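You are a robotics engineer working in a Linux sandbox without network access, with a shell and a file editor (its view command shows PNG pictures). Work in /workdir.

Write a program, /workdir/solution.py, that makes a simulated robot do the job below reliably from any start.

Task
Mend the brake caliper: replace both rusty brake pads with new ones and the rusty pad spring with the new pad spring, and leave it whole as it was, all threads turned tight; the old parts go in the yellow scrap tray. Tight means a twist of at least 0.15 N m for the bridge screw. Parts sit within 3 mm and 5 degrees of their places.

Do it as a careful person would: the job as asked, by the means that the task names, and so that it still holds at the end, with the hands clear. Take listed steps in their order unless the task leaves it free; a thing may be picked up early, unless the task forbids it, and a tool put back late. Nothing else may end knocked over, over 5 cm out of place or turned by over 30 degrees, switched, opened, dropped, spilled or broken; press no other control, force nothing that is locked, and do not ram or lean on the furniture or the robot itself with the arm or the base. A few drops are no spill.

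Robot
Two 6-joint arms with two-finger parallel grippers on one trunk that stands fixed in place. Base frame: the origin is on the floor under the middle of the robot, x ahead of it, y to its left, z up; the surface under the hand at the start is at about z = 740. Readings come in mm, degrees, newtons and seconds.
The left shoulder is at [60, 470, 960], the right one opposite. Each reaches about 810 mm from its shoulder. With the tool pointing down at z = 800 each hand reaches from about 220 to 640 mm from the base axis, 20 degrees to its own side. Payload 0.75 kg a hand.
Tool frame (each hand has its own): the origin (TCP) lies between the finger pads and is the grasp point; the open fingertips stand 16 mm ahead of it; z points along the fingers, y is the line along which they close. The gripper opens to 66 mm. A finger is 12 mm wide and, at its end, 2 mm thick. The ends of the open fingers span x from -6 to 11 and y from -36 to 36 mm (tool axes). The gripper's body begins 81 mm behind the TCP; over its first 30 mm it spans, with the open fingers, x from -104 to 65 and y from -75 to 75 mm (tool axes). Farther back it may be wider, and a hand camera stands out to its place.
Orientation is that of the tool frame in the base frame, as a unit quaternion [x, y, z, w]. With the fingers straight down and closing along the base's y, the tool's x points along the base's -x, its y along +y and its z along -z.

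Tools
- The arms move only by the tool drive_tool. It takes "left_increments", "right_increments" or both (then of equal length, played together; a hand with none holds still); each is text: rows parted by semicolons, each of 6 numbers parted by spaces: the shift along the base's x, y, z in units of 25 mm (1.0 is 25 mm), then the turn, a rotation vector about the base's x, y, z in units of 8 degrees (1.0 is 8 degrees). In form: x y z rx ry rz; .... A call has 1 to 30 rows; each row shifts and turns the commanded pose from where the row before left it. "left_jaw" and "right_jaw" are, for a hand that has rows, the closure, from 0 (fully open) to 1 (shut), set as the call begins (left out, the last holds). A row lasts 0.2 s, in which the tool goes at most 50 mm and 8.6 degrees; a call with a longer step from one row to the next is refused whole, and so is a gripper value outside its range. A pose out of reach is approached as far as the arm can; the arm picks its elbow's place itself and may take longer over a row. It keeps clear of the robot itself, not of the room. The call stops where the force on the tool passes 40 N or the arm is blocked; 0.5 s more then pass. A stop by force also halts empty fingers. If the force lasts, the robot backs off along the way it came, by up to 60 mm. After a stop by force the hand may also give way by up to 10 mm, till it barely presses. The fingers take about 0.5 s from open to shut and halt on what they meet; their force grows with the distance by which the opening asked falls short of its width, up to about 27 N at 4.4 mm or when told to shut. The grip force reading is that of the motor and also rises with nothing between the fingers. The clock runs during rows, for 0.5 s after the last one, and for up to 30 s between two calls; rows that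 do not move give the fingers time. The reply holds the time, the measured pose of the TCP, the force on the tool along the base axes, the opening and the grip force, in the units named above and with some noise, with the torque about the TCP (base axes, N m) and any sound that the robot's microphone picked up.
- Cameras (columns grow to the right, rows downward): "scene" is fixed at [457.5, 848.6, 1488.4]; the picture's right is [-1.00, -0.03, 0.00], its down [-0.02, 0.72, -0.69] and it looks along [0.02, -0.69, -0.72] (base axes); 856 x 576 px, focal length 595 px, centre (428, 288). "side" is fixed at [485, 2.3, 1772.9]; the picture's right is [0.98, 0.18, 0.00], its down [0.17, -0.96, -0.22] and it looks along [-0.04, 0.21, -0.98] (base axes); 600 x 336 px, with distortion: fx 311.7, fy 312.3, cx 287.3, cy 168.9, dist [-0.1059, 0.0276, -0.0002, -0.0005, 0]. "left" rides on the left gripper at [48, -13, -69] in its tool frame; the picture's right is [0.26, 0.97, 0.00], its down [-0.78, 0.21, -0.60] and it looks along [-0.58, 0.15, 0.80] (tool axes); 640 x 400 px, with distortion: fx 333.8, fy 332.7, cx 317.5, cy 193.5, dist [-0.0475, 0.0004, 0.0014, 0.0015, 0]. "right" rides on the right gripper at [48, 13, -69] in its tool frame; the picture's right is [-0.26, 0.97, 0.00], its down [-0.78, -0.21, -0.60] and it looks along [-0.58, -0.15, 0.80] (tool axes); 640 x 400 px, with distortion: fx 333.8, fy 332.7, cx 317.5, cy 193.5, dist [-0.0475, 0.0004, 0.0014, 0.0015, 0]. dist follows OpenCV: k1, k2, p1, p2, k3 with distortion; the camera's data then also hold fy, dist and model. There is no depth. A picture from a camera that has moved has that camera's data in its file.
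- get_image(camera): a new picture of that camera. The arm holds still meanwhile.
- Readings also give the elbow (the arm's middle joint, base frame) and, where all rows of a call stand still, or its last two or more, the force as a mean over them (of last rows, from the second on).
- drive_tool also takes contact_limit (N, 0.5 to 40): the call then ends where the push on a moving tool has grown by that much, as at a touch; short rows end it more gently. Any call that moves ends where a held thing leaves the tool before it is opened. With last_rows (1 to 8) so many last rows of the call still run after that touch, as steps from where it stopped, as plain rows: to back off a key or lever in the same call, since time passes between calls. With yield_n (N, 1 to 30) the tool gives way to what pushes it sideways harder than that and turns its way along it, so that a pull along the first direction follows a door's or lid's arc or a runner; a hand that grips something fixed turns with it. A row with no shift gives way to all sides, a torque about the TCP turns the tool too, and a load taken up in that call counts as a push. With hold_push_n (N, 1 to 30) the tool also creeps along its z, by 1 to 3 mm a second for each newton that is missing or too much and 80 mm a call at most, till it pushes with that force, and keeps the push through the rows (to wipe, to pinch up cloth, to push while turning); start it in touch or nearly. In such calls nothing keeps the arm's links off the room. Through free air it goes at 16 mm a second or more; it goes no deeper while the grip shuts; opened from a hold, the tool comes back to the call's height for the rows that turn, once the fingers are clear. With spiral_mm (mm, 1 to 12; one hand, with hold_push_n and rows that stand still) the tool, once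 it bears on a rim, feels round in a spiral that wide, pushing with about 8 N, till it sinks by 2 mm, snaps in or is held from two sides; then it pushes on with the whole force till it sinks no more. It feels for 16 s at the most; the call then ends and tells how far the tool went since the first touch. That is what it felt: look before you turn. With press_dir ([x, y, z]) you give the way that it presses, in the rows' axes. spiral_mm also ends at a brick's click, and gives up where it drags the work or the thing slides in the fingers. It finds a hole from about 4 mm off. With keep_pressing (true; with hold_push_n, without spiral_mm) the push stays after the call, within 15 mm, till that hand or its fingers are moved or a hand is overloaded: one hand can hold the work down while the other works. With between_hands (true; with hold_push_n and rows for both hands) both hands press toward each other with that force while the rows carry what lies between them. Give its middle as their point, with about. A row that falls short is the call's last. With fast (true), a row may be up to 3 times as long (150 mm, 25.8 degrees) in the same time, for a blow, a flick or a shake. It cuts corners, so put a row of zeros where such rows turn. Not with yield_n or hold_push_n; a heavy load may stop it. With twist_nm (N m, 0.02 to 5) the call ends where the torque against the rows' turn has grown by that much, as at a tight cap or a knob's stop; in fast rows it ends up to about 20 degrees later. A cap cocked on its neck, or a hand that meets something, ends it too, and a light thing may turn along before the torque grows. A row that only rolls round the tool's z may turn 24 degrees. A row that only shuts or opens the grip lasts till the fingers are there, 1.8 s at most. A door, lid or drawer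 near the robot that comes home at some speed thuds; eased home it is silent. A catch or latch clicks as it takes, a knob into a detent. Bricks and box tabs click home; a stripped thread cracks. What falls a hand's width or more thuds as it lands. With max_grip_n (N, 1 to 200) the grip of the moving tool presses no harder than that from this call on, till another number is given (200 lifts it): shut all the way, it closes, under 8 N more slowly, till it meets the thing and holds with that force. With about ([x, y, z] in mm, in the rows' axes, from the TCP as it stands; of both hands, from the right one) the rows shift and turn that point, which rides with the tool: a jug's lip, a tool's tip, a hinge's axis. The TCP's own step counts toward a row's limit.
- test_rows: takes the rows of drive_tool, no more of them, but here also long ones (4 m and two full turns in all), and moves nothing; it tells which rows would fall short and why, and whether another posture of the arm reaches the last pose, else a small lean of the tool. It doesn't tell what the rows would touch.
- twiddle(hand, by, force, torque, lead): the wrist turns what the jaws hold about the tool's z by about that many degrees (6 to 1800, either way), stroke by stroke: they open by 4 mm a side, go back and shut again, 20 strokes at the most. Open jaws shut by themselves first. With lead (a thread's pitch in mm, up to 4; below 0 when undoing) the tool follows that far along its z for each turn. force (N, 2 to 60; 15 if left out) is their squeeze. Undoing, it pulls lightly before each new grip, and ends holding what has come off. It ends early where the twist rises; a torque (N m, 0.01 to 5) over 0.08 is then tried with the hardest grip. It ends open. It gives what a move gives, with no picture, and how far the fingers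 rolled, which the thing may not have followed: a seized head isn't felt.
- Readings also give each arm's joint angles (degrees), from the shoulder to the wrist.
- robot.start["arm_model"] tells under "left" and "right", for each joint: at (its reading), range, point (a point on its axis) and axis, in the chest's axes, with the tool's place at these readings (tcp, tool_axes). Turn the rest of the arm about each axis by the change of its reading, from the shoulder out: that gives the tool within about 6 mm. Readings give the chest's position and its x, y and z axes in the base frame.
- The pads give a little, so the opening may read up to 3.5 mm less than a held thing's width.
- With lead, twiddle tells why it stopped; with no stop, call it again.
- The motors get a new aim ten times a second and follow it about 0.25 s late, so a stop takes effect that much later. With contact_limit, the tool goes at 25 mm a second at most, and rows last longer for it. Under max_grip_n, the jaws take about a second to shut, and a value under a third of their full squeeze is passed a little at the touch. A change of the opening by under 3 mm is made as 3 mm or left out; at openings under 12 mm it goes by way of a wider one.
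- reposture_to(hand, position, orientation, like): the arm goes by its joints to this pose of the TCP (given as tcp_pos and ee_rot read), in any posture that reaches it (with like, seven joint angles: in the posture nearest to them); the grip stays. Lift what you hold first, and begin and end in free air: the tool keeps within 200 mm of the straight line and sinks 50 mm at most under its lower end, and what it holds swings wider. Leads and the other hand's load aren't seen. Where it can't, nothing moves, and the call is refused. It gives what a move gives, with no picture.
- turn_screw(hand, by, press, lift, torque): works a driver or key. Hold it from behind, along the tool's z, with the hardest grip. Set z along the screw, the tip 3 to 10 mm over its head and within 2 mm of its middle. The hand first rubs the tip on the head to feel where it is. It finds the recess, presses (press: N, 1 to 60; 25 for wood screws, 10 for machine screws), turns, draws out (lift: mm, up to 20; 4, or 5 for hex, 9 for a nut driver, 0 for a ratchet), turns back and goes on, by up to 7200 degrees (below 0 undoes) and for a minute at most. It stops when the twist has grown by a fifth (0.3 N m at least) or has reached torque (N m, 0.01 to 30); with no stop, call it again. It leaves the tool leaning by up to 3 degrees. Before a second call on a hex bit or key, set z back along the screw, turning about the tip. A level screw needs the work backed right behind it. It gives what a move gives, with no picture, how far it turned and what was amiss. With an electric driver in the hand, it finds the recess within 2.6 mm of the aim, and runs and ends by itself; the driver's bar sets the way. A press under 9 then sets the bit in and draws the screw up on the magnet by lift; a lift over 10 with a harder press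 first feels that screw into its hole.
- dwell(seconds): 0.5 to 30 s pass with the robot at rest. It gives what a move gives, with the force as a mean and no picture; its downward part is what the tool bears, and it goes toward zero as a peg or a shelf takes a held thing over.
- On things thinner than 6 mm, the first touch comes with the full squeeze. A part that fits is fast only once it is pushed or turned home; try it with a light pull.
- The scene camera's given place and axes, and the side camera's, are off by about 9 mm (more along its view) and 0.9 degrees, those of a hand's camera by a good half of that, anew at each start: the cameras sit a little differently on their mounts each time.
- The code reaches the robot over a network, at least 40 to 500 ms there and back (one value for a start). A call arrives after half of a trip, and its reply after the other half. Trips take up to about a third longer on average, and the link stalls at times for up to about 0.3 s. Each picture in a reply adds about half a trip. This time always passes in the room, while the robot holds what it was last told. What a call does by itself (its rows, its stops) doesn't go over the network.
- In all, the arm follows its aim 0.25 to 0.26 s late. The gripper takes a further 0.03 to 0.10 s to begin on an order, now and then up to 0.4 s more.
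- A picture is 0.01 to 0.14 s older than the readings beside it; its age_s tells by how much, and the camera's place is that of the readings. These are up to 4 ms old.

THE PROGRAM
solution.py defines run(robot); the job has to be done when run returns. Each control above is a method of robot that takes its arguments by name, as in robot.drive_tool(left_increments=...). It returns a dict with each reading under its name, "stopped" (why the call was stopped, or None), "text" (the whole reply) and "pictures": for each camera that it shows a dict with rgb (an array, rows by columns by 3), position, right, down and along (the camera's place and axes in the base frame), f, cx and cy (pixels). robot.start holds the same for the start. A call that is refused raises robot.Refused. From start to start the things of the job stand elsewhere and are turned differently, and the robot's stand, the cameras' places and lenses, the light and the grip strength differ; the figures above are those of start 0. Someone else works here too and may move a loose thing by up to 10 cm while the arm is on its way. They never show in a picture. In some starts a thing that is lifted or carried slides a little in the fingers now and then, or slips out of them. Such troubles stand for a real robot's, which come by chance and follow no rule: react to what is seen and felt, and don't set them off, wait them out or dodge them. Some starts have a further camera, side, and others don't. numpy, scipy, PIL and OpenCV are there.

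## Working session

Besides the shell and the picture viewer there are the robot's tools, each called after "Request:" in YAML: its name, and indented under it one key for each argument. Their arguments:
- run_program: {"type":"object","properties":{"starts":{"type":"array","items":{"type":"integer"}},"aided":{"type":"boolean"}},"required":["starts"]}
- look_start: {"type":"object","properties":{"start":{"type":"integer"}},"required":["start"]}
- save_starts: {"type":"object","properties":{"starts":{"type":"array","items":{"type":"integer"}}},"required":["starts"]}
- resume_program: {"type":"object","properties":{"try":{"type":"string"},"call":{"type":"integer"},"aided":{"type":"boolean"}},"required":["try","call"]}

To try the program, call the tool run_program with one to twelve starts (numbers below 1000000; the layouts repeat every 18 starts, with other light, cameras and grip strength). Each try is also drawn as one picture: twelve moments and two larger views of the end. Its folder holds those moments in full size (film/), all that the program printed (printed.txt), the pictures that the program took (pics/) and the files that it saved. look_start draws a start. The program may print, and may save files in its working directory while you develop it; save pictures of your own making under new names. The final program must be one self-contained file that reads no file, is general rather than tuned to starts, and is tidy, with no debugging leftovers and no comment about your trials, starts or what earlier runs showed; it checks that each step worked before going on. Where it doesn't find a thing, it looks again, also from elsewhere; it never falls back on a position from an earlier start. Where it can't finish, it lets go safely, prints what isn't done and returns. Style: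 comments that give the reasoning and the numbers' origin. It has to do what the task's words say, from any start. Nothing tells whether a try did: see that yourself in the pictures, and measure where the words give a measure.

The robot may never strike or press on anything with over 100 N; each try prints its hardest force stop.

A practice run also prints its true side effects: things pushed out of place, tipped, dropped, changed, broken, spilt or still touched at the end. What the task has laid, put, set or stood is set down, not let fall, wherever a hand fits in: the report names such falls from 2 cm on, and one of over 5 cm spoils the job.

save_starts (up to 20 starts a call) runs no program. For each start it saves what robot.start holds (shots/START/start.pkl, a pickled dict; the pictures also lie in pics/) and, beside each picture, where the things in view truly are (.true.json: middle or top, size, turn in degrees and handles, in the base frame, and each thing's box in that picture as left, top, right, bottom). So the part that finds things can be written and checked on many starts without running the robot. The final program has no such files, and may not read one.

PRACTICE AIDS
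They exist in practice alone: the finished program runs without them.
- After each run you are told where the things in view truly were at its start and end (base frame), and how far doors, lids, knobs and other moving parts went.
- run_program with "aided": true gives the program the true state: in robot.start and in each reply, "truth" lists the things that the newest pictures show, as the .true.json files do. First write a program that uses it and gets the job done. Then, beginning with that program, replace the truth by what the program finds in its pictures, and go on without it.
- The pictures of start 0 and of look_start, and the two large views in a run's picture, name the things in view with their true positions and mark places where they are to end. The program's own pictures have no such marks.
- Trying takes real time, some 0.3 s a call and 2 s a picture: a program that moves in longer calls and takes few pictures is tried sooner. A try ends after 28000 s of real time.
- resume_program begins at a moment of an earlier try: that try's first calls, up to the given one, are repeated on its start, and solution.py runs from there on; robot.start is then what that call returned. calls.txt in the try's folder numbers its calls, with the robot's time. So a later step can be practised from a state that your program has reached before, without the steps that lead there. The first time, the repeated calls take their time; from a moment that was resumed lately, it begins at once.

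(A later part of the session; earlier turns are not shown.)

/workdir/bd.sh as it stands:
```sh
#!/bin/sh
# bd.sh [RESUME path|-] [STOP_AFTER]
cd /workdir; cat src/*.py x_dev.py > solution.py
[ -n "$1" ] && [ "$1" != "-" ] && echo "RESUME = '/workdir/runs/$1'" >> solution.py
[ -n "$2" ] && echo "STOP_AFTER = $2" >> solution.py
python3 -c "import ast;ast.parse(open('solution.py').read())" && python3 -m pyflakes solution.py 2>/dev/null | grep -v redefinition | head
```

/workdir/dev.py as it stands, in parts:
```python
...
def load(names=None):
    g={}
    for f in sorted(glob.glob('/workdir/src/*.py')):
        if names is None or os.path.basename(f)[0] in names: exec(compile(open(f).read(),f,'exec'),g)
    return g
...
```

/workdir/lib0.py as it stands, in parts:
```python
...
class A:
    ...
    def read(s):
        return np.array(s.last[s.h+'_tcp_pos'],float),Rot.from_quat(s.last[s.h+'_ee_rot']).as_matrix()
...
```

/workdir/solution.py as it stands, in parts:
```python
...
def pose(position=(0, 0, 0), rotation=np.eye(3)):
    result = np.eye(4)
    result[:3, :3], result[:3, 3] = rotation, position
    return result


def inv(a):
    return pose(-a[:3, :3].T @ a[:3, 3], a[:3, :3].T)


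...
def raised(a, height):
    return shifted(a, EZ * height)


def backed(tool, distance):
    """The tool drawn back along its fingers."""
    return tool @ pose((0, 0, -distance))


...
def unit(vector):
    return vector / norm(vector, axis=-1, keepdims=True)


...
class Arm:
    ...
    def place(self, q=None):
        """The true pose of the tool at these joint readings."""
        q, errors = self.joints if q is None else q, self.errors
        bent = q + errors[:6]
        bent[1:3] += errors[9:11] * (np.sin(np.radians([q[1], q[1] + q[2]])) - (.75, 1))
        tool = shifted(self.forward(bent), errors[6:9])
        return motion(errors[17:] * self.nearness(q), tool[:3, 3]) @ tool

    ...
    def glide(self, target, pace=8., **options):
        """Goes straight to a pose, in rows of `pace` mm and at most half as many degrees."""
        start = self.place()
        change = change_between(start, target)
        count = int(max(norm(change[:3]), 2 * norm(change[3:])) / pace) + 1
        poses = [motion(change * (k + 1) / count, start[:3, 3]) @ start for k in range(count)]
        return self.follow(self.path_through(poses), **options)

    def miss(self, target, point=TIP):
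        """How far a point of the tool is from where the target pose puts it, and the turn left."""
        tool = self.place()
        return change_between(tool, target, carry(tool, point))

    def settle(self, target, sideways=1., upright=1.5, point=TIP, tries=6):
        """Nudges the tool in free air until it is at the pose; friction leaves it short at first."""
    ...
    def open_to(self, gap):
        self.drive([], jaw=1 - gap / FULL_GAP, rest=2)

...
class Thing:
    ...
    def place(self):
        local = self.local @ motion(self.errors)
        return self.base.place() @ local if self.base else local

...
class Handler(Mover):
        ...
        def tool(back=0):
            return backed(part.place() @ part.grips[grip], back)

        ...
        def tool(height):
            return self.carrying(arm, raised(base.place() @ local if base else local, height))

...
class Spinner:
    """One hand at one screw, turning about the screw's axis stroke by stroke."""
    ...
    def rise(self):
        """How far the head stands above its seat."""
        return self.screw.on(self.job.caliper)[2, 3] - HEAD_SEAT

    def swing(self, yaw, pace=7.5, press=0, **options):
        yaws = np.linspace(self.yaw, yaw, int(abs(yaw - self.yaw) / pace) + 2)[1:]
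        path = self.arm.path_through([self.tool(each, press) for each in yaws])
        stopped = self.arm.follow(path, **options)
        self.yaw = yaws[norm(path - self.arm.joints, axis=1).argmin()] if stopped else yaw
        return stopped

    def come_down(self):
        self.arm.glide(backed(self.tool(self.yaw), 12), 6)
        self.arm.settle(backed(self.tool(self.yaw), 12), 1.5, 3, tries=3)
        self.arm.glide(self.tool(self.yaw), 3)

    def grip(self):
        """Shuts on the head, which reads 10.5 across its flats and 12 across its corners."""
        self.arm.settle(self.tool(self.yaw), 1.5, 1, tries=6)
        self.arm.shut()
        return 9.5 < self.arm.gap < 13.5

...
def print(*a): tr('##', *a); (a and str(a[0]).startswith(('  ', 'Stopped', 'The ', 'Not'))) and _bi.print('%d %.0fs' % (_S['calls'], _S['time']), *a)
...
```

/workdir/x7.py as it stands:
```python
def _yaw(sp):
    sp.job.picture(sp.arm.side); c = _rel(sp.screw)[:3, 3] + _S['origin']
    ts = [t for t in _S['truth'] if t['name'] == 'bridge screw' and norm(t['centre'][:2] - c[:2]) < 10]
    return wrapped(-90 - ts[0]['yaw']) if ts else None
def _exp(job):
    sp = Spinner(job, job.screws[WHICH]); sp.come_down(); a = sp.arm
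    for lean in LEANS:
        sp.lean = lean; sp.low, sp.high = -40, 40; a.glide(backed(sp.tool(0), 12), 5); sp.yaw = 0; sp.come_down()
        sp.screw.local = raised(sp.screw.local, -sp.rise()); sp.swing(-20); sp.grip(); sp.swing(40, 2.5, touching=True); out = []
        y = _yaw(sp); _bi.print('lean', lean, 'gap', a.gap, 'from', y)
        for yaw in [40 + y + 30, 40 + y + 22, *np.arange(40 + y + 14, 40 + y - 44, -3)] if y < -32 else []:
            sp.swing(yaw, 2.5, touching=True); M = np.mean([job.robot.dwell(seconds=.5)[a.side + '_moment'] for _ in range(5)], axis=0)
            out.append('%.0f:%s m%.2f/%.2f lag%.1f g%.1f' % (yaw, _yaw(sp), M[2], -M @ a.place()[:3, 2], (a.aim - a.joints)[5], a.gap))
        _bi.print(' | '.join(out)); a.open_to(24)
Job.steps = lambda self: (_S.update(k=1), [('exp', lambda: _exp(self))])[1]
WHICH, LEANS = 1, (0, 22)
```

Request:
resume_program:
  try: "021_start5"
  call: 65
  aided: true

```text
start 5: the program ran to its end; ended at 432 s after 189 calls; force stops 0; side effects: none; picture: runs/023_start5/film.png
truly, at the start (base frame, mm): new brake pad middle [498.0, -310.0, 776.0], turned -90.0 degrees; new brake pad middle [552.0, -310.0, 776.0], turned -90.0 degrees; new pad spring middle [435.0, -272.0, 746.0], turned 76.0 degrees; pad bridge middle [475.0, -50.0, 844.0], turned -90.0 degrees; bridge screw middle [475.0, 6.0, 843.0], turned -90.0 degrees; bridge screw middle [475.0, -106.0, 843.0], turned -90.0 degrees; rusty brake pad middle [456.0, -50.0, 816.0], turned -90.0 degrees; rusty brake pad middle [494.0, -50.0, 816.0], turned 90.0 degrees; rusty pad spring middle [475.0, -50.0, 836.0], turned -90.0 degrees; scrap top [485.0, 230.0, 744.0], turned -88.0 degrees; green t-handle hex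 key middle [320.0, -364.0, 800.0], turned -180.0 degrees; yellow scrap tray middle [485.0, 230.0, 760.0], turned -88.0 degrees
truly, at the end (base frame, mm): new brake pad middle [498.0, -310.0, 776.0], turned -90.0 degrees; new brake pad middle [552.0, -310.0, 776.0], turned -90.0 degrees; new pad spring middle [435.0, -272.0, 746.0], turned 76.0 degrees; pad bridge middle [475.0, -50.0, 844.0], turned -90.0 degrees; bridge screw middle [475.0, 6.0, 843.0], turned -90.0 degrees; bridge screw middle [475.0, -106.0, 843.0], turned -99.0 degrees; rusty brake pad middle [456.0, -50.0, 816.0], turned -90.0 degrees; rusty brake pad middle [494.0, -50.0, 816.0], turned 90.0 degrees; rusty pad spring middle [475.0, -50.0, 836.0], turned -90.0 degrees; scrap top [485.0, 230.0, 744.0], turned -88.0 degrees; green t-handle hex key middle [320.0, -364.0, 800.0], turned -180.0 degrees; yellow scrap tray middle [485.0, 230.0, 760.0], turned -88.0 degrees
lean 0 gap 10.6 from -20.0

lean 22 gap 10.8 from -80.0
-10:-31.0 m0.02/-0.04 lag0.0 g10.6 | -18:-23.0 m0.04/-0.03 lag-0.6 g10.6 | -26:-15.0 m0.11/0.04 lag0.4 g10.6 | -29:-12.0 m0.17/0.11 lag0.2 g10.6 | -32:-10.0 m0.12/0.01 lag0.1 g10.6 | -35:-7.0 m0.13/0.02 lag0.7 g10.6 | -38:-5.0 m0.13/0.01 lag0.1 g10.6 | -41:-3.0 m0.14/0.05 lag0.8 g10.8 | -44:0.0 m0.20/0.11 lag0.8 g10.8 | -47:2.0 m0.18/0.08 lag1.1 g10.8 | -50:4.0 m0.24/0.16 lag1.0 g10.8 | -53:6.0 m0.22/0.12 lag1.1 g11.0 | -56:7.0 m0.23/0.14 lag1.1 g11.2 | -59:7.0 m0.26/0.15 lag0.8 g11.3 | -62:8.0 m0.22/0.12 lag1.0 g11.5 | -65:8.0 m0.25/0.14 lag0.6 g11.5 | -68:9.0 m0.25/0.13 lag0.6 g11.9 | -71:9.0 m0.24/0.13 lag0.5 g11.9 | -74:9.0 m0.26/0.15 lag0.5 g12.1 | -77:9.0 m0.22/0.12 lag0.3 g12.2 | -80:9.0 m0.22/0.11 lag0.3 g12.2 | -83:9.0 m0.18/0.08 lag0.2 g12.2
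250 416s The caliper is mended.
calls 254 pics 26 sim 432s real 218s cpu 8s
```

```bash
cd /workdir && python3 - <<'E'
s=open('x7.py').read()
i=s.index('def _exp');j=s.index('Job.steps =')
s=s[:i]+'''def _exp(job):
    sp = Spinner(job, job.screws[WHICH]); sp.come_down(); a = sp.arm
    def one(y0, span, tw, h=0, dx=0, pace=2.5):
        sp.screw.local = raised(sp.screw.local, -sp.rise()); sp.higher = h; keep = sp.screw.local
        sp.swing(y0); sp.screw.local = keep @ pose(inv(sp.screw.place())[:3, :3] @ (unit(sp.tool(y0)[:3, 0] * (1, 1, 0)) * dx))
        a.settle(sp.tool(y0), .8, .7, tries=8); m = a.miss(sp.tool(y0))
        st = sp.swing(y0 - span, pace, touching=True, jaw=1, wait=5, rest=2, **(dict(twist_nm=tw) if tw else {})); g = a.gap; y = sp.yaw
        a.open_to(24); sp.screw.local = keep
        return '%d:%s%.0f g%.1f>%s(z%.1f)' % (y0, 'TQ' if 'torque' in str(st) else 'EJ' if st else '', y, g, _yaw(sp), h - m[2])
    def loosen():
        sp.higher = 0; sp.swing(-30); y = _yaw(sp)
        while y > -12: sp.grip(); sp.swing(sp.yaw + 25, 2.5, touching=True); a.open_to(24); y = _yaw(sp)
        return y
    for lean in (22,):
        sp.lean = lean; sp.low, sp.high = -40, 40; a.glide(backed(sp.tool(0), 12), 5); sp.yaw = 0; sp.come_down()
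        _bi.print(one(35, 70, None), one(35, 70, None))
        _bi.print(*[one(y0, 55, .15) for y0 in range(0, 60, 10)])
        _bi.print('low', *[one(y0, 55, .15, -2.3) for y0 in (0, 20, 40)])
        for h, dx in ((0, 0), (0, 2), (0, -2), (1.5, 0), (-1, 0), (-2.3, 0)):
            _bi.print(h, dx, loosen(), *[one(40, 80, None, h, dx, 3.6) for k in range(3)])
'''+s[j:]
open('x7.py','w').write(s)
E
./bd.sh 021_start5/ck01.pkl; cat x7.py >> solution.py
```

```text
(no output)
```

Request:
resume_program:
  try: "021_start5"
  call: 65
  aided: true

```text
start 5: the program ran to its end; ended at 2027 s after 1038 calls; force stops 2, the hardest at 40 N; side effects: none; picture: runs/024_start5/film.png
truly, at the start (base frame, mm): new brake pad middle [498.0, -310.0, 776.0], turned -90.0 degrees; new brake pad middle [552.0, -310.0, 776.0], turned -90.0 degrees; new pad spring middle [435.0, -272.0, 746.0], turned 76.0 degrees; pad bridge middle [475.0, -50.0, 844.0], turned -90.0 degrees; bridge screw middle [475.0, 6.0, 843.0], turned -90.0 degrees; bridge screw middle [475.0, -106.0, 843.0], turned -90.0 degrees; rusty brake pad middle [456.0, -50.0, 816.0], turned -90.0 degrees; rusty brake pad middle [494.0, -50.0, 816.0], turned 90.0 degrees; rusty pad spring middle [475.0, -50.0, 836.0], turned -90.0 degrees; scrap top [485.0, 230.0, 744.0], turned -88.0 degrees; green t-handle hex key middle [320.0, -364.0, 800.0], turned -180.0 degrees; yellow scrap tray middle [485.0, 230.0, 760.0], turned -88.0 degrees
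truly, at the end (base frame, mm): new brake pad middle [498.0, -310.0, 776.0], turned -90.0 degrees; new brake pad middle [552.0, -310.0, 776.0], turned -90.0 degrees; new pad spring middle [435.0, -272.0, 746.0], turned 76.0 degrees; pad bridge middle [475.0, -50.0, 844.0], turned -90.0 degrees; bridge screw middle [475.0, 6.0, 843.0], turned -89.0 degrees; bridge screw middle [475.0, -106.0, 843.0], turned -98.0 degrees; rusty brake pad middle [456.0, -50.0, 816.0], turned -90.0 degrees; rusty brake pad middle [494.0, -50.0, 816.0], turned 90.0 degrees; rusty pad spring middle [475.0, -50.0, 836.0], turned -90.0 degrees; scrap top [485.0, 230.0, 744.0], turned -88.0 degrees; green t-handle hex key middle [320.0, -364.0, 800.0], turned -180.0 degrees; yellow scrap tray middle [485.0, 230.0, 760.0], turned -88.0 degrees
35:-35 g11.3>6.0(z-0.3) 35:-35 g11.3>6.0(z0.3)
0:-55 g11.0>7.0(z0.1) 10:-45 g10.8>8.0(z-0.2) 20:TQ6 g10.8>8.0(z0.1) 30:-25 g12.1>9.0(z0.1) 40:-15 g11.9>10.0(z0.4) 50:-5 g11.3>11.0(z-0.6)
low 0:-55 g10.8>11.0(z-1.9) 20:-35 g12.1>11.0(z-2.2) 40:-15 g12.2>12.0(z-1.8)
177 431s   the right arm cannot reach [ 480. -104.  873.]; trying again
35:-35 g11.5>9.0(z0.2) 35:-35 g11.5>10.0(z-0.0)
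0:-55 g10.8>10.0(z-0.7) 10:-45 g11.0>10.0(z0.2) 20:-35 g12.1>11.0(z-2.5) 30:-25 g12.2>11.0(z-2.2) 40:-15 g12.1>12.0(z-2.3) 50:-5 g11.0>14.0(z-2.4)
low 0:-55 g11.5>16.0(z-3.3) 20:-35 g12.2>17.0(z-2.3) 40:TQ26 g25.4>17.0(z-6.7)
336 719s   the right arm cannot reach [ 481. -104.  873.]; trying again
35:-35 g11.9>15.0(z-0.4) 35:-35 g11.9>16.0(z-0.4)
0:-55 g10.6>16.0(z0.1) 10:-45 g11.3>16.0(z-2.1) 20:-35 g12.1>16.0(z-2.2) 30:-25 g12.2>16.0(z-2.0) 40:-15 g11.7>16.0(z-2.0) 50:-5 g10.8>18.0(z-2.0)
low 0:-55 g11.7>19.0(z-3.8) 20:-35 g12.2>23.0(z-2.3) 40:-15 g11.3>24.0(z-2.2)
521 1034s   the right arm cannot reach [ 481. -104.  873.]; trying again
35:-35 g6.7>21.0(z-2.0) 35:-35 g6.7>23.0(z-2.3)
0:TQ-14 g11.0>23.0(z-3.8) 10:-45 g11.9>23.0(z-0.1) 20:-35 g12.2>23.0(z-2.0) 30:-25 g11.9>23.0(z0.4) 40:-15 g11.3>23.0(z-1.6) 50:-5 g10.6>23.0(z0.1)
low 0:-55 g11.5>23.0(z-2.0) 20:-35 g12.2>23.0(z-2.0) 40:-15 g11.7>25.0(z-2.4)
712 1343s   the right arm cannot reach [ 481. -104.  873.]; trying again
35:-35 g11.9>12.0(z-2.7) 35:-35 g12.1>12.0(z-2.3)
0:-55 g11.0>12.0(z-1.9) 10:-45 g11.5>13.0(z-3.1) 20:-35 g12.1>13.0(z-2.6) 30:-25 g6.8>13.0(z-3.2) 40:-15 g11.3>14.0(z-2.4) 50:EJ26 g0.0>15.0(z-3.3)
low 0:-55 g0.0>-1.0(z-2.3) 20:-35 g11.9>-136.0(z-2.4) 40:-15 g11.7>-81.0(z-2.3)
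0 0 -81.0 40:-40 g11.7>-7.0(z-1.7) 40:-40 g11.0>5.0(z-0.5) 40:-40 g11.0>5.0(z0.0)
0 2 -24.0 40:-40 g11.0>6.0(z-0.1) 40:-40 g11.0>6.0(z-0.2) 40:-40 g11.0>6.0(z-0.0)
0 -2 -25.0 40:-40 g10.6>-1.0(z-0.5) 40:-40 g10.8>5.0(z0.0) 40:-40 g11.0>6.0(z-0.4)
1.5 0 -24.0 40:EJ-5 g0.0>6.0(z3.3) 40:EJ-12 g0.0>7.0(z1.6) 40:-40 g11.0>6.0(z0.9)
-1 0 -24.0 40:-40 g11.0>5.0(z-0.7) 40:-40 g11.5>5.0(z-0.8) 40:-40 g11.7>6.0(z-2.5)
-2.3 0 -24.0 40:-40 g11.7>5.0(z-2.2) 40:-40 g11.7>7.0(z-2.0) 40:-40 g11.7>8.0(z-2.4)
1099 2013s The caliper is mended.
calls 1103 pics 128 sim 2027s real 1372s cpu 31s
```

```bash
cd /workdir && python3 - <<'E'
import pickle,numpy as np
np.set_printoptions(precision=2,suppress=True,linewidth=200)
d=pickle.load(open('runs/024_start5/fits.pkl','rb'))['drv']
for x in d:
    if 236<=x['call']<=275 or 318<=x['call']<=336:
        print(x['call'],'n%2d'%len(x['aims']),'T' if x['touching'] else ' ','daim',(x['aim']-x['aim0'])[1:3],'dq',(x['q']-x['q0'])[1:3],'lead',(x['aim']-x['q'])[[1,2,4]],'sag',x['sag'][[1,2,4]],'q',x['q'][1:3],x['gap'],(x['stop'] or '')[:50])
E
```

```text
236 n 9   daim [ 2.3  -4.11] dq [ 2.2  -3.73] lead [ 0.64 -2.8   1.11] sag [-0.47 -1.35  0.5 ] q [46.19 67.01] 24.1 
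237 n 1   daim [ 0.45 -0.48] dq [ 0.25 -0.45] lead [ 0.84 -2.83  1.13] sag [-0.4  -1.35  0.5 ] q [46.44 66.56] 24.1 
238 n 1   daim [ 0.34 -0.29] dq [ 0.19 -0.64] lead [ 0.99 -2.48  0.91] sag [-0.2  -1.35  0.5 ] q [46.63 65.92] 15.1 
239 n 1   daim [-1.97  1.32] dq [-0.27  0.81] lead [-0.71 -1.96  0.96] sag [-0.05 -1.35  0.5 ] q [46.36 66.73] 23.2 
240 n 1   daim [ 1.41 -0.6 ] dq [-0.05  0.04] lead [ 0.75 -2.6   1.32] sag [-0.05 -1.35  0.5 ] q [46.31 66.77] 23.0 
241 n 1   daim [0.1  0.02] dq [0. 0.] lead [ 0.85 -2.58  1.26] sag [-0.05 -1.35  0.5 ] q [46.31 66.77] 23.0 
242 n 1   daim [0.09 0.  ] dq [ 0.12 -0.31] lead [ 0.82 -2.26  0.99] sag [-0.05 -1.35  0.5 ] q [46.43 66.46] 23.0 
243 n 1   daim [ 0.06 -0.27] dq [ 0.06 -0.16] lead [ 0.82 -2.37  1.03] sag [-0.05 -1.35  0.5 ] q [46.49 66.3 ] 23.0 
244 n 1   daim [0.01 0.16] dq [0.03 0.08] lead [ 0.8  -2.29  1.09] sag [-0.05 -1.35  0.5 ] q [46.52 66.38] 22.9 
245 n23 T daim [-3.33  5.94] dq [-3.56  6.29] lead [ 1.03 -2.64  0.94] sag [-0.05 -1.35  0.5 ] q [42.96 72.67] 12.1 
246 n 0 T daim [0. 0.] dq [-0.05  0.14] lead [ 1.09 -2.78  1.22] sag [-0.05 -1.35  0.5 ] q [42.9  72.81] 23.9 
248 n 9   daim [ 5.32 -9.54] dq [ 5.22 -9.32] lead [ 1.19 -3.01  1.6 ] sag [-0.05 -1.35  0.5 ] q [48.13 63.49] 23.6 
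249 n 1   daim [0.28 0.05] dq [ 0.11 -0.11] lead [ 1.36 -2.85  1.35] sag [ 0.1  -1.35  0.5 ] q [48.23 63.38] 23.6 
250 n 1   daim [ 0.02 -0.02] dq [-0.08  0.14] lead [ 1.46 -3.01  1.64] sag [ 0.1  -1.35  0.5 ] q [48.15 63.53] 23.4 
251 n 1   daim [-0.11  0.2 ] dq [ 0.05 -0.14] lead [ 1.3  -2.66  1.23] sag [ 0.1  -1.35  0.5 ] q [48.2  63.38] 23.2 
252 n 1   daim [ 0.05 -0.14] dq [ 0.06 -0.23] lead [ 1.29 -2.57  1.23] sag [ 0.1  -1.35  0.5 ] q [48.26 63.15] 23.4 
253 n 1   daim [ 0.15 -0.22] dq [ 0.1  -0.08] lead [ 1.34 -2.71  1.29] sag [ 0.1  -1.35  0.5 ] q [48.36 63.07] 23.6 
254 n 1   daim [ 0.02 -0.07] dq [ 0.11 -0.26] lead [ 1.24 -2.51  1.04] sag [ 0.1  -1.35  0.5 ] q [48.47 62.81] 23.6 
255 n 1   daim [ 0.13 -0.29] dq [ 0.02 -0.04] lead [ 1.35 -2.76  1.35] sag [ 0.1  -1.35  0.5 ] q [48.49 62.76] 23.4 
256 n 1   daim [-0.  0.] dq [ 0.11 -0.36] lead [ 1.23 -2.4   0.98] sag [ 0.1  -1.35  0.5 ] q [48.6  62.41] 23.6 
257 n23 T daim [-6.75 10.89] dq [-6.3  11.32] lead [ 0.79 -2.83  0.94] sag [ 0.1  -1.35  0.5 ] q [42.3  73.73] 11.0 
258 n 0 T daim [0. 0.] dq [ 0.05 -0.1 ] lead [ 0.73 -2.73  0.88] sag [ 0.1  -1.35  0.5 ] q [42.36 73.62] 23.9 
260 n 1   daim [0.69 0.12] dq [0.19 0.04] lead [ 1.24 -2.64  0.61] sag [ 0.1  -1.35  0.5 ] q [42.55 73.66] 24.7 
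261 n 1   daim [ 0.29 -0.12] dq [ 0.15 -0.28] lead [ 1.38 -2.49  0.85] sag [ 0.1  -1.35  0.5 ] q [42.7  73.38] 24.7 
262 n 1   daim [ 0.1  -0.24] dq [-0.01 -0.01] lead [ 1.49 -2.72  1.24] sag [ 0.1  -1.35  0.5 ] q [42.69 73.37] 24.7 
263 n 1   daim [-0.  0.] dq [0. 0.] lead [ 1.49 -2.72  1.24] sag [ 0.1  -1.35  0.5 ] q [42.69 73.37] 24.7 
264 n 1   daim [0. 0.] dq [0. 0.] lead [ 1.49 -2.72  1.24] sag [ 0.1  -1.35  0.5 ] q [42.69 73.37] 24.7 
265 n 1   daim [0. 0.] dq [0. 0.] lead [ 1.49 -2.72  1.24] sag [ 0.1  -1.35  0.5 ] q [42.69 73.37] 24.7 
266 n 1   daim [0. 0.] dq [0. 0.] lead [ 1.49 -2.72  1.24] sag [ 0.1  -1.35  0.5 ] q [42.69 73.37] 24.7 
267 n 1   daim [0. 0.] dq [ 0.07 -0.16] lead [ 1.42 -2.56  0.99] sag [ 0.1  -1.35  0.5 ] q [42.76 73.21] 24.7 
268 n 1   daim [ 0.08 -0.18] dq [ 0.02 -0.04] lead [ 1.48 -2.7   1.19] sag [ 0.1  -1.35  0.5 ] q [42.78 73.17] 24.7 
269 n23 T daim [  6.79 -12.09] dq [  6.8  -12.19] lead [ 1.47 -2.59  1.34] sag [ 0.1  -1.35  0.5 ] q [49.58 60.97] 11.5 
270 n 0 T daim [0. 0.] dq [-0.03  0.05] lead [ 1.5  -2.64  1.39] sag [ 0.1  -1.35  0.5 ] q [49.55 61.02] 23.6 
272 n11   daim [-6.3  11.04] dq [-6.21 11.18] lead [ 1.42 -2.78  1.38] sag [ 0.1  -1.35  0.5 ] q [43.34 72.2 ] 23.4 
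273 n 1   daim [0.14 0.14] dq [ 0.03 -0.04] lead [ 1.53 -2.6   1.09] sag [ 0.1  -1.35  0.5 ] q [43.37 72.16] 23.2 
274 n 1   daim [ 0.01 -0.02] dq [ 0.03 -0.02] lead [ 1.51 -2.6   1.11] sag [ 0.1  -1.35  0.5 ] q [43.4  72.14] 23.0 
275 n 1   daim [-0.    0.04] dq [ 0.05 -0.14] lead [ 1.45 -2.42  1.  ] sag [ 0.1  -1.35  0.5 ] q [43.45 72.01] 23.0 
318 n 0 T daim [0. 0.] dq [-0.03  0.02] lead [-0.51 -1.31  0.18] sag [-1.45 -0.78 -0.01] q [43.53 71.16] 11.7 
319 n11 T daim [ 3.95 -6.94] dq [ 3.75 -6.8 ] lead [-0.31 -1.45  0.3 ] sag [-1.45 -0.78 -0.01] q [47.28 64.35] 11.7 
320 n 0 T daim [0. 0.] dq [ 0.02 -0.02] lead [-0.34 -1.43  0.28] sag [-1.45 -0.78 -0.01] q [47.3  64.33] 23.8 
322 n 1   daim [0.02 1.15] dq [ 0.01 -0.01] lead [-0.33 -0.27 -0.29] sag [-1.45 -0.78 -0.01] q [47.32 64.33] 23.8 
323 n 1   daim [0.01 0.26] dq [0.04 0.28] lead [-0.36 -0.29 -0.2 ] sag [-1.37 -0.78 -0.03] q [47.36 64.6 ] 23.8 
324 n 0   daim [0. 0.] dq [-0.04  0.21] lead [-0.33 -0.5  -0.07] sag [-1.37 -0.78 -0.03] q [47.32 64.82] 12.1 
325 n11 T daim [  6.54 -12.99] dq [  6.42 -12.16] lead [-0.2  -1.32  0.12] sag [-1.37 -0.78 -0.03] q [53.73 52.65] 11.0 
326 n 0 T daim [0. 0.] dq [0.01 0.  ] lead [-0.21 -1.33  0.11] sag [-1.37 -0.78 -0.03] q [53.74 52.66] 23.9 
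328 n 0 T daim [0. 0.] dq [-0.02  0.04] lead [-0.19 -1.37  0.15] sag [-1.37 -0.78 -0.03] q [53.72 52.7 ] 11.0 
329 n11 T daim [  8.93 -16.96] dq [  8.88 -16.8 ] lead [-0.15 -1.53  0.06] sag [-1.37 -0.78 -0.03] q [62.61 35.9 ] 12.2 
330 n 0 T daim [0. 0.] dq [ 0.19 -0.18] lead [-0.34 -1.35 -0.07] sag [-1.37 -0.78 -0.03] q [62.8  35.72] 24.1 
332 n 1   daim [ 0.47 -1.  ] dq [ 0.28 -1.06] lead [-0.15 -1.29  0.38] sag [-1.37 -0.78 -0.03] q [63.08 34.66] 24.1 
333 n 1   daim [-2.18  1.99] dq [-0.15  0.95] lead [-2.19 -0.24 -0.17] sag [-1.19 -0.78  0.12] q [62.93 35.61] 24.1 
334 n 1   daim [ 0.42 -1.27] dq [ 0.03 -0.13] lead [-1.8  -1.39  0.49] sag [-1.19 -0.78  0.09] q [62.96 35.49] 24.1 
335 n 1   daim [-0.13 -0.15] dq [-0.04 -0.07] lead [-1.89 -1.46  0.51] sag [-1.19 -0.84  0.23] q [62.92 35.41] 24.1 
336 n 0   daim [0. 0.] dq [ 0.14 -0.37] lead [-2.03 -1.09 -0.01] sag [-1.19 -0.84  0.23] q [63.07 35.04] 12.1 
```

```bash
cd /workdir && python3 - <<'E'
import pickle,numpy as np
np.set_printoptions(precision=2,suppress=True,linewidth=200)
d=pickle.load(open('runs/024_start5/fits.pkl','rb'))['drv']
last=None
for x in d:
    l=(x['aim']-x['q'])
    big=abs(l[2])>2
    if x['stop'] or big!=last and len(x['aims'])>3: print(x['call'],'n%2d'%len(x['aims']),'T' if x['touching'] else ' ','lead',l,'q',x['q'][1:3],x['gap'],np.array(x['F']),(x['stop'] or '')[:70])
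    if len(x['aims'])>3: last=big
E
grep -n "REPLY\|REFUSED" runs/024_start5/trace.txt | cut -c1-200 | head -20
```

```text
68 n23   lead [-0.08 -0.23 -1.34  0.15  0.34  0.16] q [57.96 29.27] 24.3 [-16.5 -14.6  -3.5] 
113 n23 T lead [ 0.05 -0.92 -1.05 -0.16 -0.    0.53] q [42.39 73.35] 10.8 [-3.4 -2.9 -1.8] stopped in row 12 (right hand): the torque grew by the amount asked; t
174 n11 T lead [ 0.24  0.32 -2.36 -0.03  1.08 -0.38] q [62.33 36.52] 12.1 [-18.1 -11.8   0.9] 
181 n27   lead [ 0.35 -1.87 -1.63 -0.27  0.34  0.76] q [58.23 28.26] 24.1 [ 2.8  1.4 -6. ] 
205 n23 T lead [ 0.31 -0.03 -2.    0.03  0.54  0.54] q [49.7  60.22] 10.8 [-10.5 -13.7   1.1] 
294 n23 T lead [ 0.36 -0.05 -1.01 -0.19  0.02  0.96] q [44.18 71.58] 25.4 [-13.9 -12.4   5.2] stopped in row 13 (right hand): the torque grew by the amount asked; t
298 n 8   lead [ 0.31  0.05 -1.16 -0.36  0.18  0.36] q [46.26 69.02] 23.9 [-11.5 -12.8   3.8] stopped in row 8 (right hand): the held thing left the tool; the comma
307 n 0   lead [-0.68 -1.62 -1.03 -0.49 -0.53 -0.15] q [45.96 68.91] 0.0 [-6.3 -4.5 -4.8] stopped in row 4 (right hand): the held thing left the tool; the comma
364 n23 T lead [ 0.25  0.51 -2.76 -0.22  1.09  0.1 ] q [49.16 61.1 ] 10.6 [ -9.9 -11.8   0.9] 
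472 n11 T lead [ 0.21 -0.37 -1.85  0.46  0.63 -0.78] q [42.43 73.57] 10.8 [9.8 9.2 2.1] 
482 n11 T lead [ 0.38  1.06 -2.38 -0.12  0.62 -0.28] q [43.51 71.65] 12.1 [-11.1  -9.5   6.1] 
534 n19   lead [ 0.24 -0.99 -1.94 -0.13  0.44  0.3 ] q [41.27 74.42] 23.9 [12.5 10.3 -4. ] 
539 n 5   lead [ 0.49  0.71 -2.65 -0.45  0.33  0.38] q [42.58 73.5 ] 24.1 [-9.7 -8.9  2.5] 
566 n 5   lead [-0.21 -0.46 -1.9  -0.18  1.06  0.05] q [42.46 73.72] 23.8 [10.6 11.3  1. ] 
576 n23 T lead [ 0.21 -0.09 -0.92  0.11 -0.16  0.36] q [43.13 72.11] 11.0 [-10.4 -10.6   3. ] stopped in row 12 (right hand): the torque grew by the amount asked; t
639 n23 T lead [ 0.42  0.34 -2.37  0.13  1.09 -0.31] q [49.35 61.34] 11.5 [ -7.7 -11.1   0.7] 
642 n11   lead [ 0.08  0.15 -1.85  0.01  0.64  0.2 ] q [43.48 71.74] 23.6 [-10.8  -7.5   0.4] 
644 n23 T lead [ 0.34  0.13 -2.04 -0.01  0.57  0.29] q [45.62 67.98] 12.2 [-8.  -9.5 -1.9] 
663 n11 T lead [ 0.3  -0.94 -1.47  0.04  0.28 -0.36] q [42.56 73.18] 10.8 [7.8 7.3 0.1] 
673 n11 T lead [ 0.2   0.52 -2.31  0.21  1.17 -0.68] q [43.62 71.57] 12.2 [-10.1  -7.4   1. ] 
725 n19   lead [ 0.5  -1.22 -1.75 -0.53  0.8   0.83] q [41.5  74.22] 24.1 [12.6  9.9 -2.5] 
730 n 4   lead [ 0.04  0.59 -2.42 -0.17  0.37  0.38] q [42.63 73.37] 24.5 [-10.6  -8.8   3.7] 
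827 n23 T lead [ 0.33 -0.2  -0.73 -0.03 -0.27  0.2 ] q [44.08 70.64] 0.0 [-11.8 -10.4   2.2] stopped in row 15 (right hand): the held thing left the tool; the comm
832 n 3   lead [ 0.27  0.06 -1.13  0.36 -0.58  0.45] q [42.72 72.88] 23.9 [-15.3 -14.8   6.6] stopped in row 3 (right hand): the force on the tool passed its limit 
834 n 3   lead [ 0.26  0.12 -1.27  0.43 -0.42  0.35] q [42.74 72.82] 23.9 [-15.  -13.9   6.9] stopped in row 3 (right hand): the force on the tool passed its limit 
1006 n23 T lead [-0.13 -1.7   0.25  0.4  -0.41 -0.38] q [42.28 72.33] 0.0 [ 6.   5.9 -1.2] stopped in row 18 (right hand): the held thing left the tool; the comm
1018 n23 T lead [ 0.07 -1.18 -0.58  0.03 -0.2   0.26] q [42.75 71.61] 0.0 [-4.3 -4.2 -3. ] stopped in row 20 (right hand): the held thing left the tool; the comm
13: 112   293 REPLY drive_tool stopped in row 12 (right hand): the torque grew by the amount asked; the commanded pose is now the measured one | stopped in row 12 (right hand): the torque grew by the 
49: 293   656 REPLY drive_tool stopped in row 13 (right hand): the torque grew by the amount asked; the commanded pose is now the measured one | stopped in row 13 (right hand): the torque grew by the 
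50: 297   662 REPLY drive_tool stopped in row 8 (right hand): the held thing left the tool; the commanded pose is now the measured one | stopped in row 8 (right hand): the held thing left the tool; th
52: 306   674 REPLY drive_tool stopped in row 4 (right hand): the held thing left the tool; the commanded pose is now the measured one | stopped in row 4 (right hand): the held thing left the tool; th
102: 575  1118 REPLY drive_tool stopped in row 12 (right hand): the torque grew by the amount asked; the commanded pose is now the measured one | stopped in row 12 (right hand): the torque grew by the
137: 826  1542 REPLY drive_tool stopped in row 15 (right hand): the held thing left the tool; the commanded pose is now the measured one | stopped in row 15 (right hand): the held thing left the tool;
138: 831  1549 REPLY drive_tool stopped in row 3 (right hand): the force on the tool passed its limit at 40 N (the readings are from after the stop); the commanded pose is now the measured one | stops
139: 833  1551 REPLY drive_tool stopped in row 3 (right hand): the force on the tool passed its limit at 40 N (the readings are from after the stop); the commanded pose is now the measured one | stops
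171:1005  1846 REPLY drive_tool stopped in row 18 (right hand): the held thing left the tool; the commanded pose is now the measured one | stops so far: 2, the hardest at 40 N stopped in row 18 (right
173:1017  1863 REPLY drive_tool stopped in row 20 (right hand): the held thing left the tool; the commanded pose is now the measured one | stops so far: 2, the hardest at 40 N stopped in row 20 (right
```

```bash
cd /workdir && ls && wc -l src/*.py && cat bd.sh build.sh && cat src/i_screw.py
```

```text
__pycache__
an1.py
an2.py
an3.py
an4.py
an5.py
an6.py
bd.sh
build.sh
cal0.pkl
cal1.pkl
d3
dev.py
ed.py
finger.pkl
kin.py
layouts.py
lg.py
lib0.py
m1.txt
m_boss.py
m_cal.py
m_cal2.py
m_finger.py
m_kin.py
m_rack.py
m_spring.py
m_steel.py
meas.py
mk.sh
mock.py
mont.py
old
pics
pl6.py
plot.py
runs
s014.pkl
s015.pkl
s016.pkl
shots
shv.py
solution.py
src
start0
summ.py
t_dbg.py
t_hand.py
t_hunt.py
t_reach.py
t_reach2.py
trs.py
trs2.py
trv.sh
v
x1.py
x2.py
x3.py
x4.py
x5.py
x6.py
x7.py
x_common.py
x_dev.py
zoom.py
  111 src/a_geom.py
   82 src/b_shape.py
  144 src/c_parts.py
  280 src/d_see.py
  217 src/e_arm.py
  134 src/f_cell.py
  198 src/g_move.py
  194 src/h_hand.py
  142 src/i_screw.py
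  304 src/j_job.py
 1806 total
#!/bin/sh
# bd.sh [RESUME path|-] [STOP_AFTER]
cd /workdir; cat src/*.py x_dev.py > solution.py
[ -n "$1" ] && [ "$1" != "-" ] && echo "RESUME = '/workdir/runs/$1'" >> solution.py
[ -n "$2" ] && echo "STOP_AFTER = $2" >> solution.py
python3 -c "import ast;ast.parse(open('solution.py').read())" && python3 -m pyflakes solution.py 2>/dev/null | grep -v redefinition | head
#!/bin/bash
# usage: build.sh main.py  -> solution.py
cd /workdir; cat src/*.py $@ > solution.py; python3 -m py_compile solution.py


# ---------------------------------------------------------------------------------------------
# Turning the screws. At the caliper the arms cannot stand the long hex key upright, but the top
# of each head is six-sided, and fingertips on its flats give about 0.27 N m before they slip.
# ---------------------------------------------------------------------------------------------

class Spinner:
    """One hand at one screw, turning about the screw's axis stroke by stroke."""

    OPEN = 24.      # leaves 5 mm on each side of the head
    TWIST = .2      # N m: a third over what the task asks for

    def __init__(self, job, screw):
        self.job, self.screw, self.higher = job, screw, 0.
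        yaws, point = np.arange(-160, 161, 5), screw.place()[:3, 3] + EZ * 10
        choices = []
        for arm in job.arms:
            for lean in (0, 10, 15, 20, 25, 30, 35):
                tools = np.array([leaning(arm, point, lean, yaw) for yaw in yaws])
                bad = yaws[np.isinf(arm.strain(tools)) | (arm.rough_joints(tools)[:, 2] < 26)]
                low, high = max([-165, *bad[bad <= 0]]) + 5, min([165, *bad[bad >= 0]]) - 5
                if high - low >= 60:
                    choices.append((high - low - 3 * lean, arm, lean, low, high))
        if not choices:
            raise Trouble("no hand can turn the " + screw.name)
        _, self.arm, self.lean, self.low, self.high = max(choices, key=lambda choice: choice[0])
        job.use(self.arm)
        self.arm.open_to(self.OPEN)
        for yaw, back in ((self.low / 4, 70), (self.high / 4, 35)):
            self.yaw = yaw
            if self.arm.joints_for(backed(self.tool(yaw), back)) is not None:
                job.travel(self.arm, backed(self.tool(yaw), back))
                job.learn(job.snap(self.arm), self.arm, job.caliper, [job.bridge])

    def tool(self, yaw, press=0):
        """The head is round for its lowest 3 mm; the fingertips stay just above that."""
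        height = 4.2 + .03 * self.lean + self.higher - press
        return leaning(self.arm, self.screw.place()[:3, 3] + EZ * height, self.lean, yaw)

    def rise(self):
        """How far the head stands above its seat."""
        return self.screw.on(self.job.caliper)[2, 3] - HEAD_SEAT

    def swing(self, yaw, pace=7.5, press=0, **options):
        yaws = np.linspace(self.yaw, yaw, int(abs(yaw - self.yaw) / pace) + 2)[1:]
        path = self.arm.path_through([self.tool(each, press) for each in yaws])
        stopped = self.arm.follow(path, **options)
        self.yaw = yaws[norm(path - self.arm.joints, axis=1).argmin()] if stopped else yaw
        return stopped

    def come_down(self):
        self.arm.glide(backed(self.tool(self.yaw), 12), 6)
        self.arm.settle(backed(self.tool(self.yaw), 12), 1.5, 3, tries=3)
        self.arm.glide(self.tool(self.yaw), 3)

    def grip(self):
        """Shuts on the head, which reads 10.5 across its flats and 12 across its corners."""
        self.arm.settle(self.tool(self.yaw), 1.5, 1, tries=6)
        self.arm.shut()
        return 9.5 < self.arm.gap < 13.5

    def look(self):
        """Measures the head's height. Returns whether it stands upright about where believed."""
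        picture = self.job.snap(self.arm)
        self.job.learn(picture, self.arm, self.job.caliper, [self.job.bridge])
        self.job.widen(self.screw, spread((.1, .1, .7), .1))
        return self.job.learn(picture, self.arm, self.screw, count=12, share=.6)

    def stroke(self, sense, pace=7.5, span=360, **options):
        """One stroke, and back with open fingers; sense 1 undoes. Returns the turn and any stop."""
        first, last = (self.low, self.high)[::sense]
        last = first + sense * min(span, self.high - self.low)
        if self.yaw != first:
            self.swing(first)
        held = self.grip()
        stopped = held and self.swing(last, pace, touching=True, rest=2, **options)
        held = held and self.arm.gap > 9.5
        self.arm.open_to(self.OPEN)
        turn_made = abs(self.yaw - first) * held
        if not held:
            self.arm.glide(backed(self.tool(self.yaw), 25), 4)
            self.look()
            self.come_down()
        self.swing(first)
        rise = np.clip(self.rise() + sense * PITCH * turn_made / 360, 0, SCREW_FREE)
        self.screw.local = raised(self.screw.local, rise - self.rise())
        return turn_made, stopped

    def turns(self, sense, angle, **options):
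        """Strokes for about an angle, then a look at the head. Returns any stop."""
        for _ in range(int(np.ceil(angle / (self.high - self.low)))):
            _, stopped = self.stroke(sense, **options)
            if stopped:
                break
        self.look()
        return stopped

    def leave(self):
        self.arm.glide(backed(self.tool(self.yaw), 25), 5)

    def undo(self):
        self.come_down()
        self.look()
        spare = 0
        for _ in range(20):
            if self.rise() < .3:
                self.stroke(1, 2.5, 70)     # slowly, or the tight head squeezes out of the fingers
            self.turns(1, 300)
            spare += self.rise() > SCREW_FREE - .8
            if spare > 2:
                return self.leave()
        raise Trouble("the %s does not come out of its thread" % self.screw.name)

    def centre(self):
        """A screw that came down on its bush's rim leans; a pinch from two sides rights it."""
        middle = (self.low + self.high) / 2
        self.arm.open_to(32)
        self.come_down()
        for attempt in range(4):
            seen = 0
            for yaw in (middle - 45, middle + 45):
                self.swing(np.clip(yaw, self.low, self.high))
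                self.grip()
                self.arm.open_to(32)
                seen += self.look()
            if seen == 2 and self.rise() < SCREW_FREE + 1.3:
                return self.leave()
        raise Trouble("the %s does not drop into its hole" % self.screw.name)

    def tighten(self):
        self.come_down()
        for _ in range(24):
            if self.rise() > 1.2:
                self.turns(-1, 300, press=4 * (self.rise() > SCREW_FREE - 1.2), twist_nm=self.TWIST)
                continue
            stopped = self.turns(-1, 1, pace=5, twist_nm=self.TWIST)
            if "torque" in str(stopped) and self.rise() < .9:
                _, stopped = self.stroke(-1, 2.5, 70, twist_nm=self.TWIST)
                if "torque" in str(stopped):
                    return self.leave()
        raise Trouble("the %s does not get tight" % self.screw.name)
```

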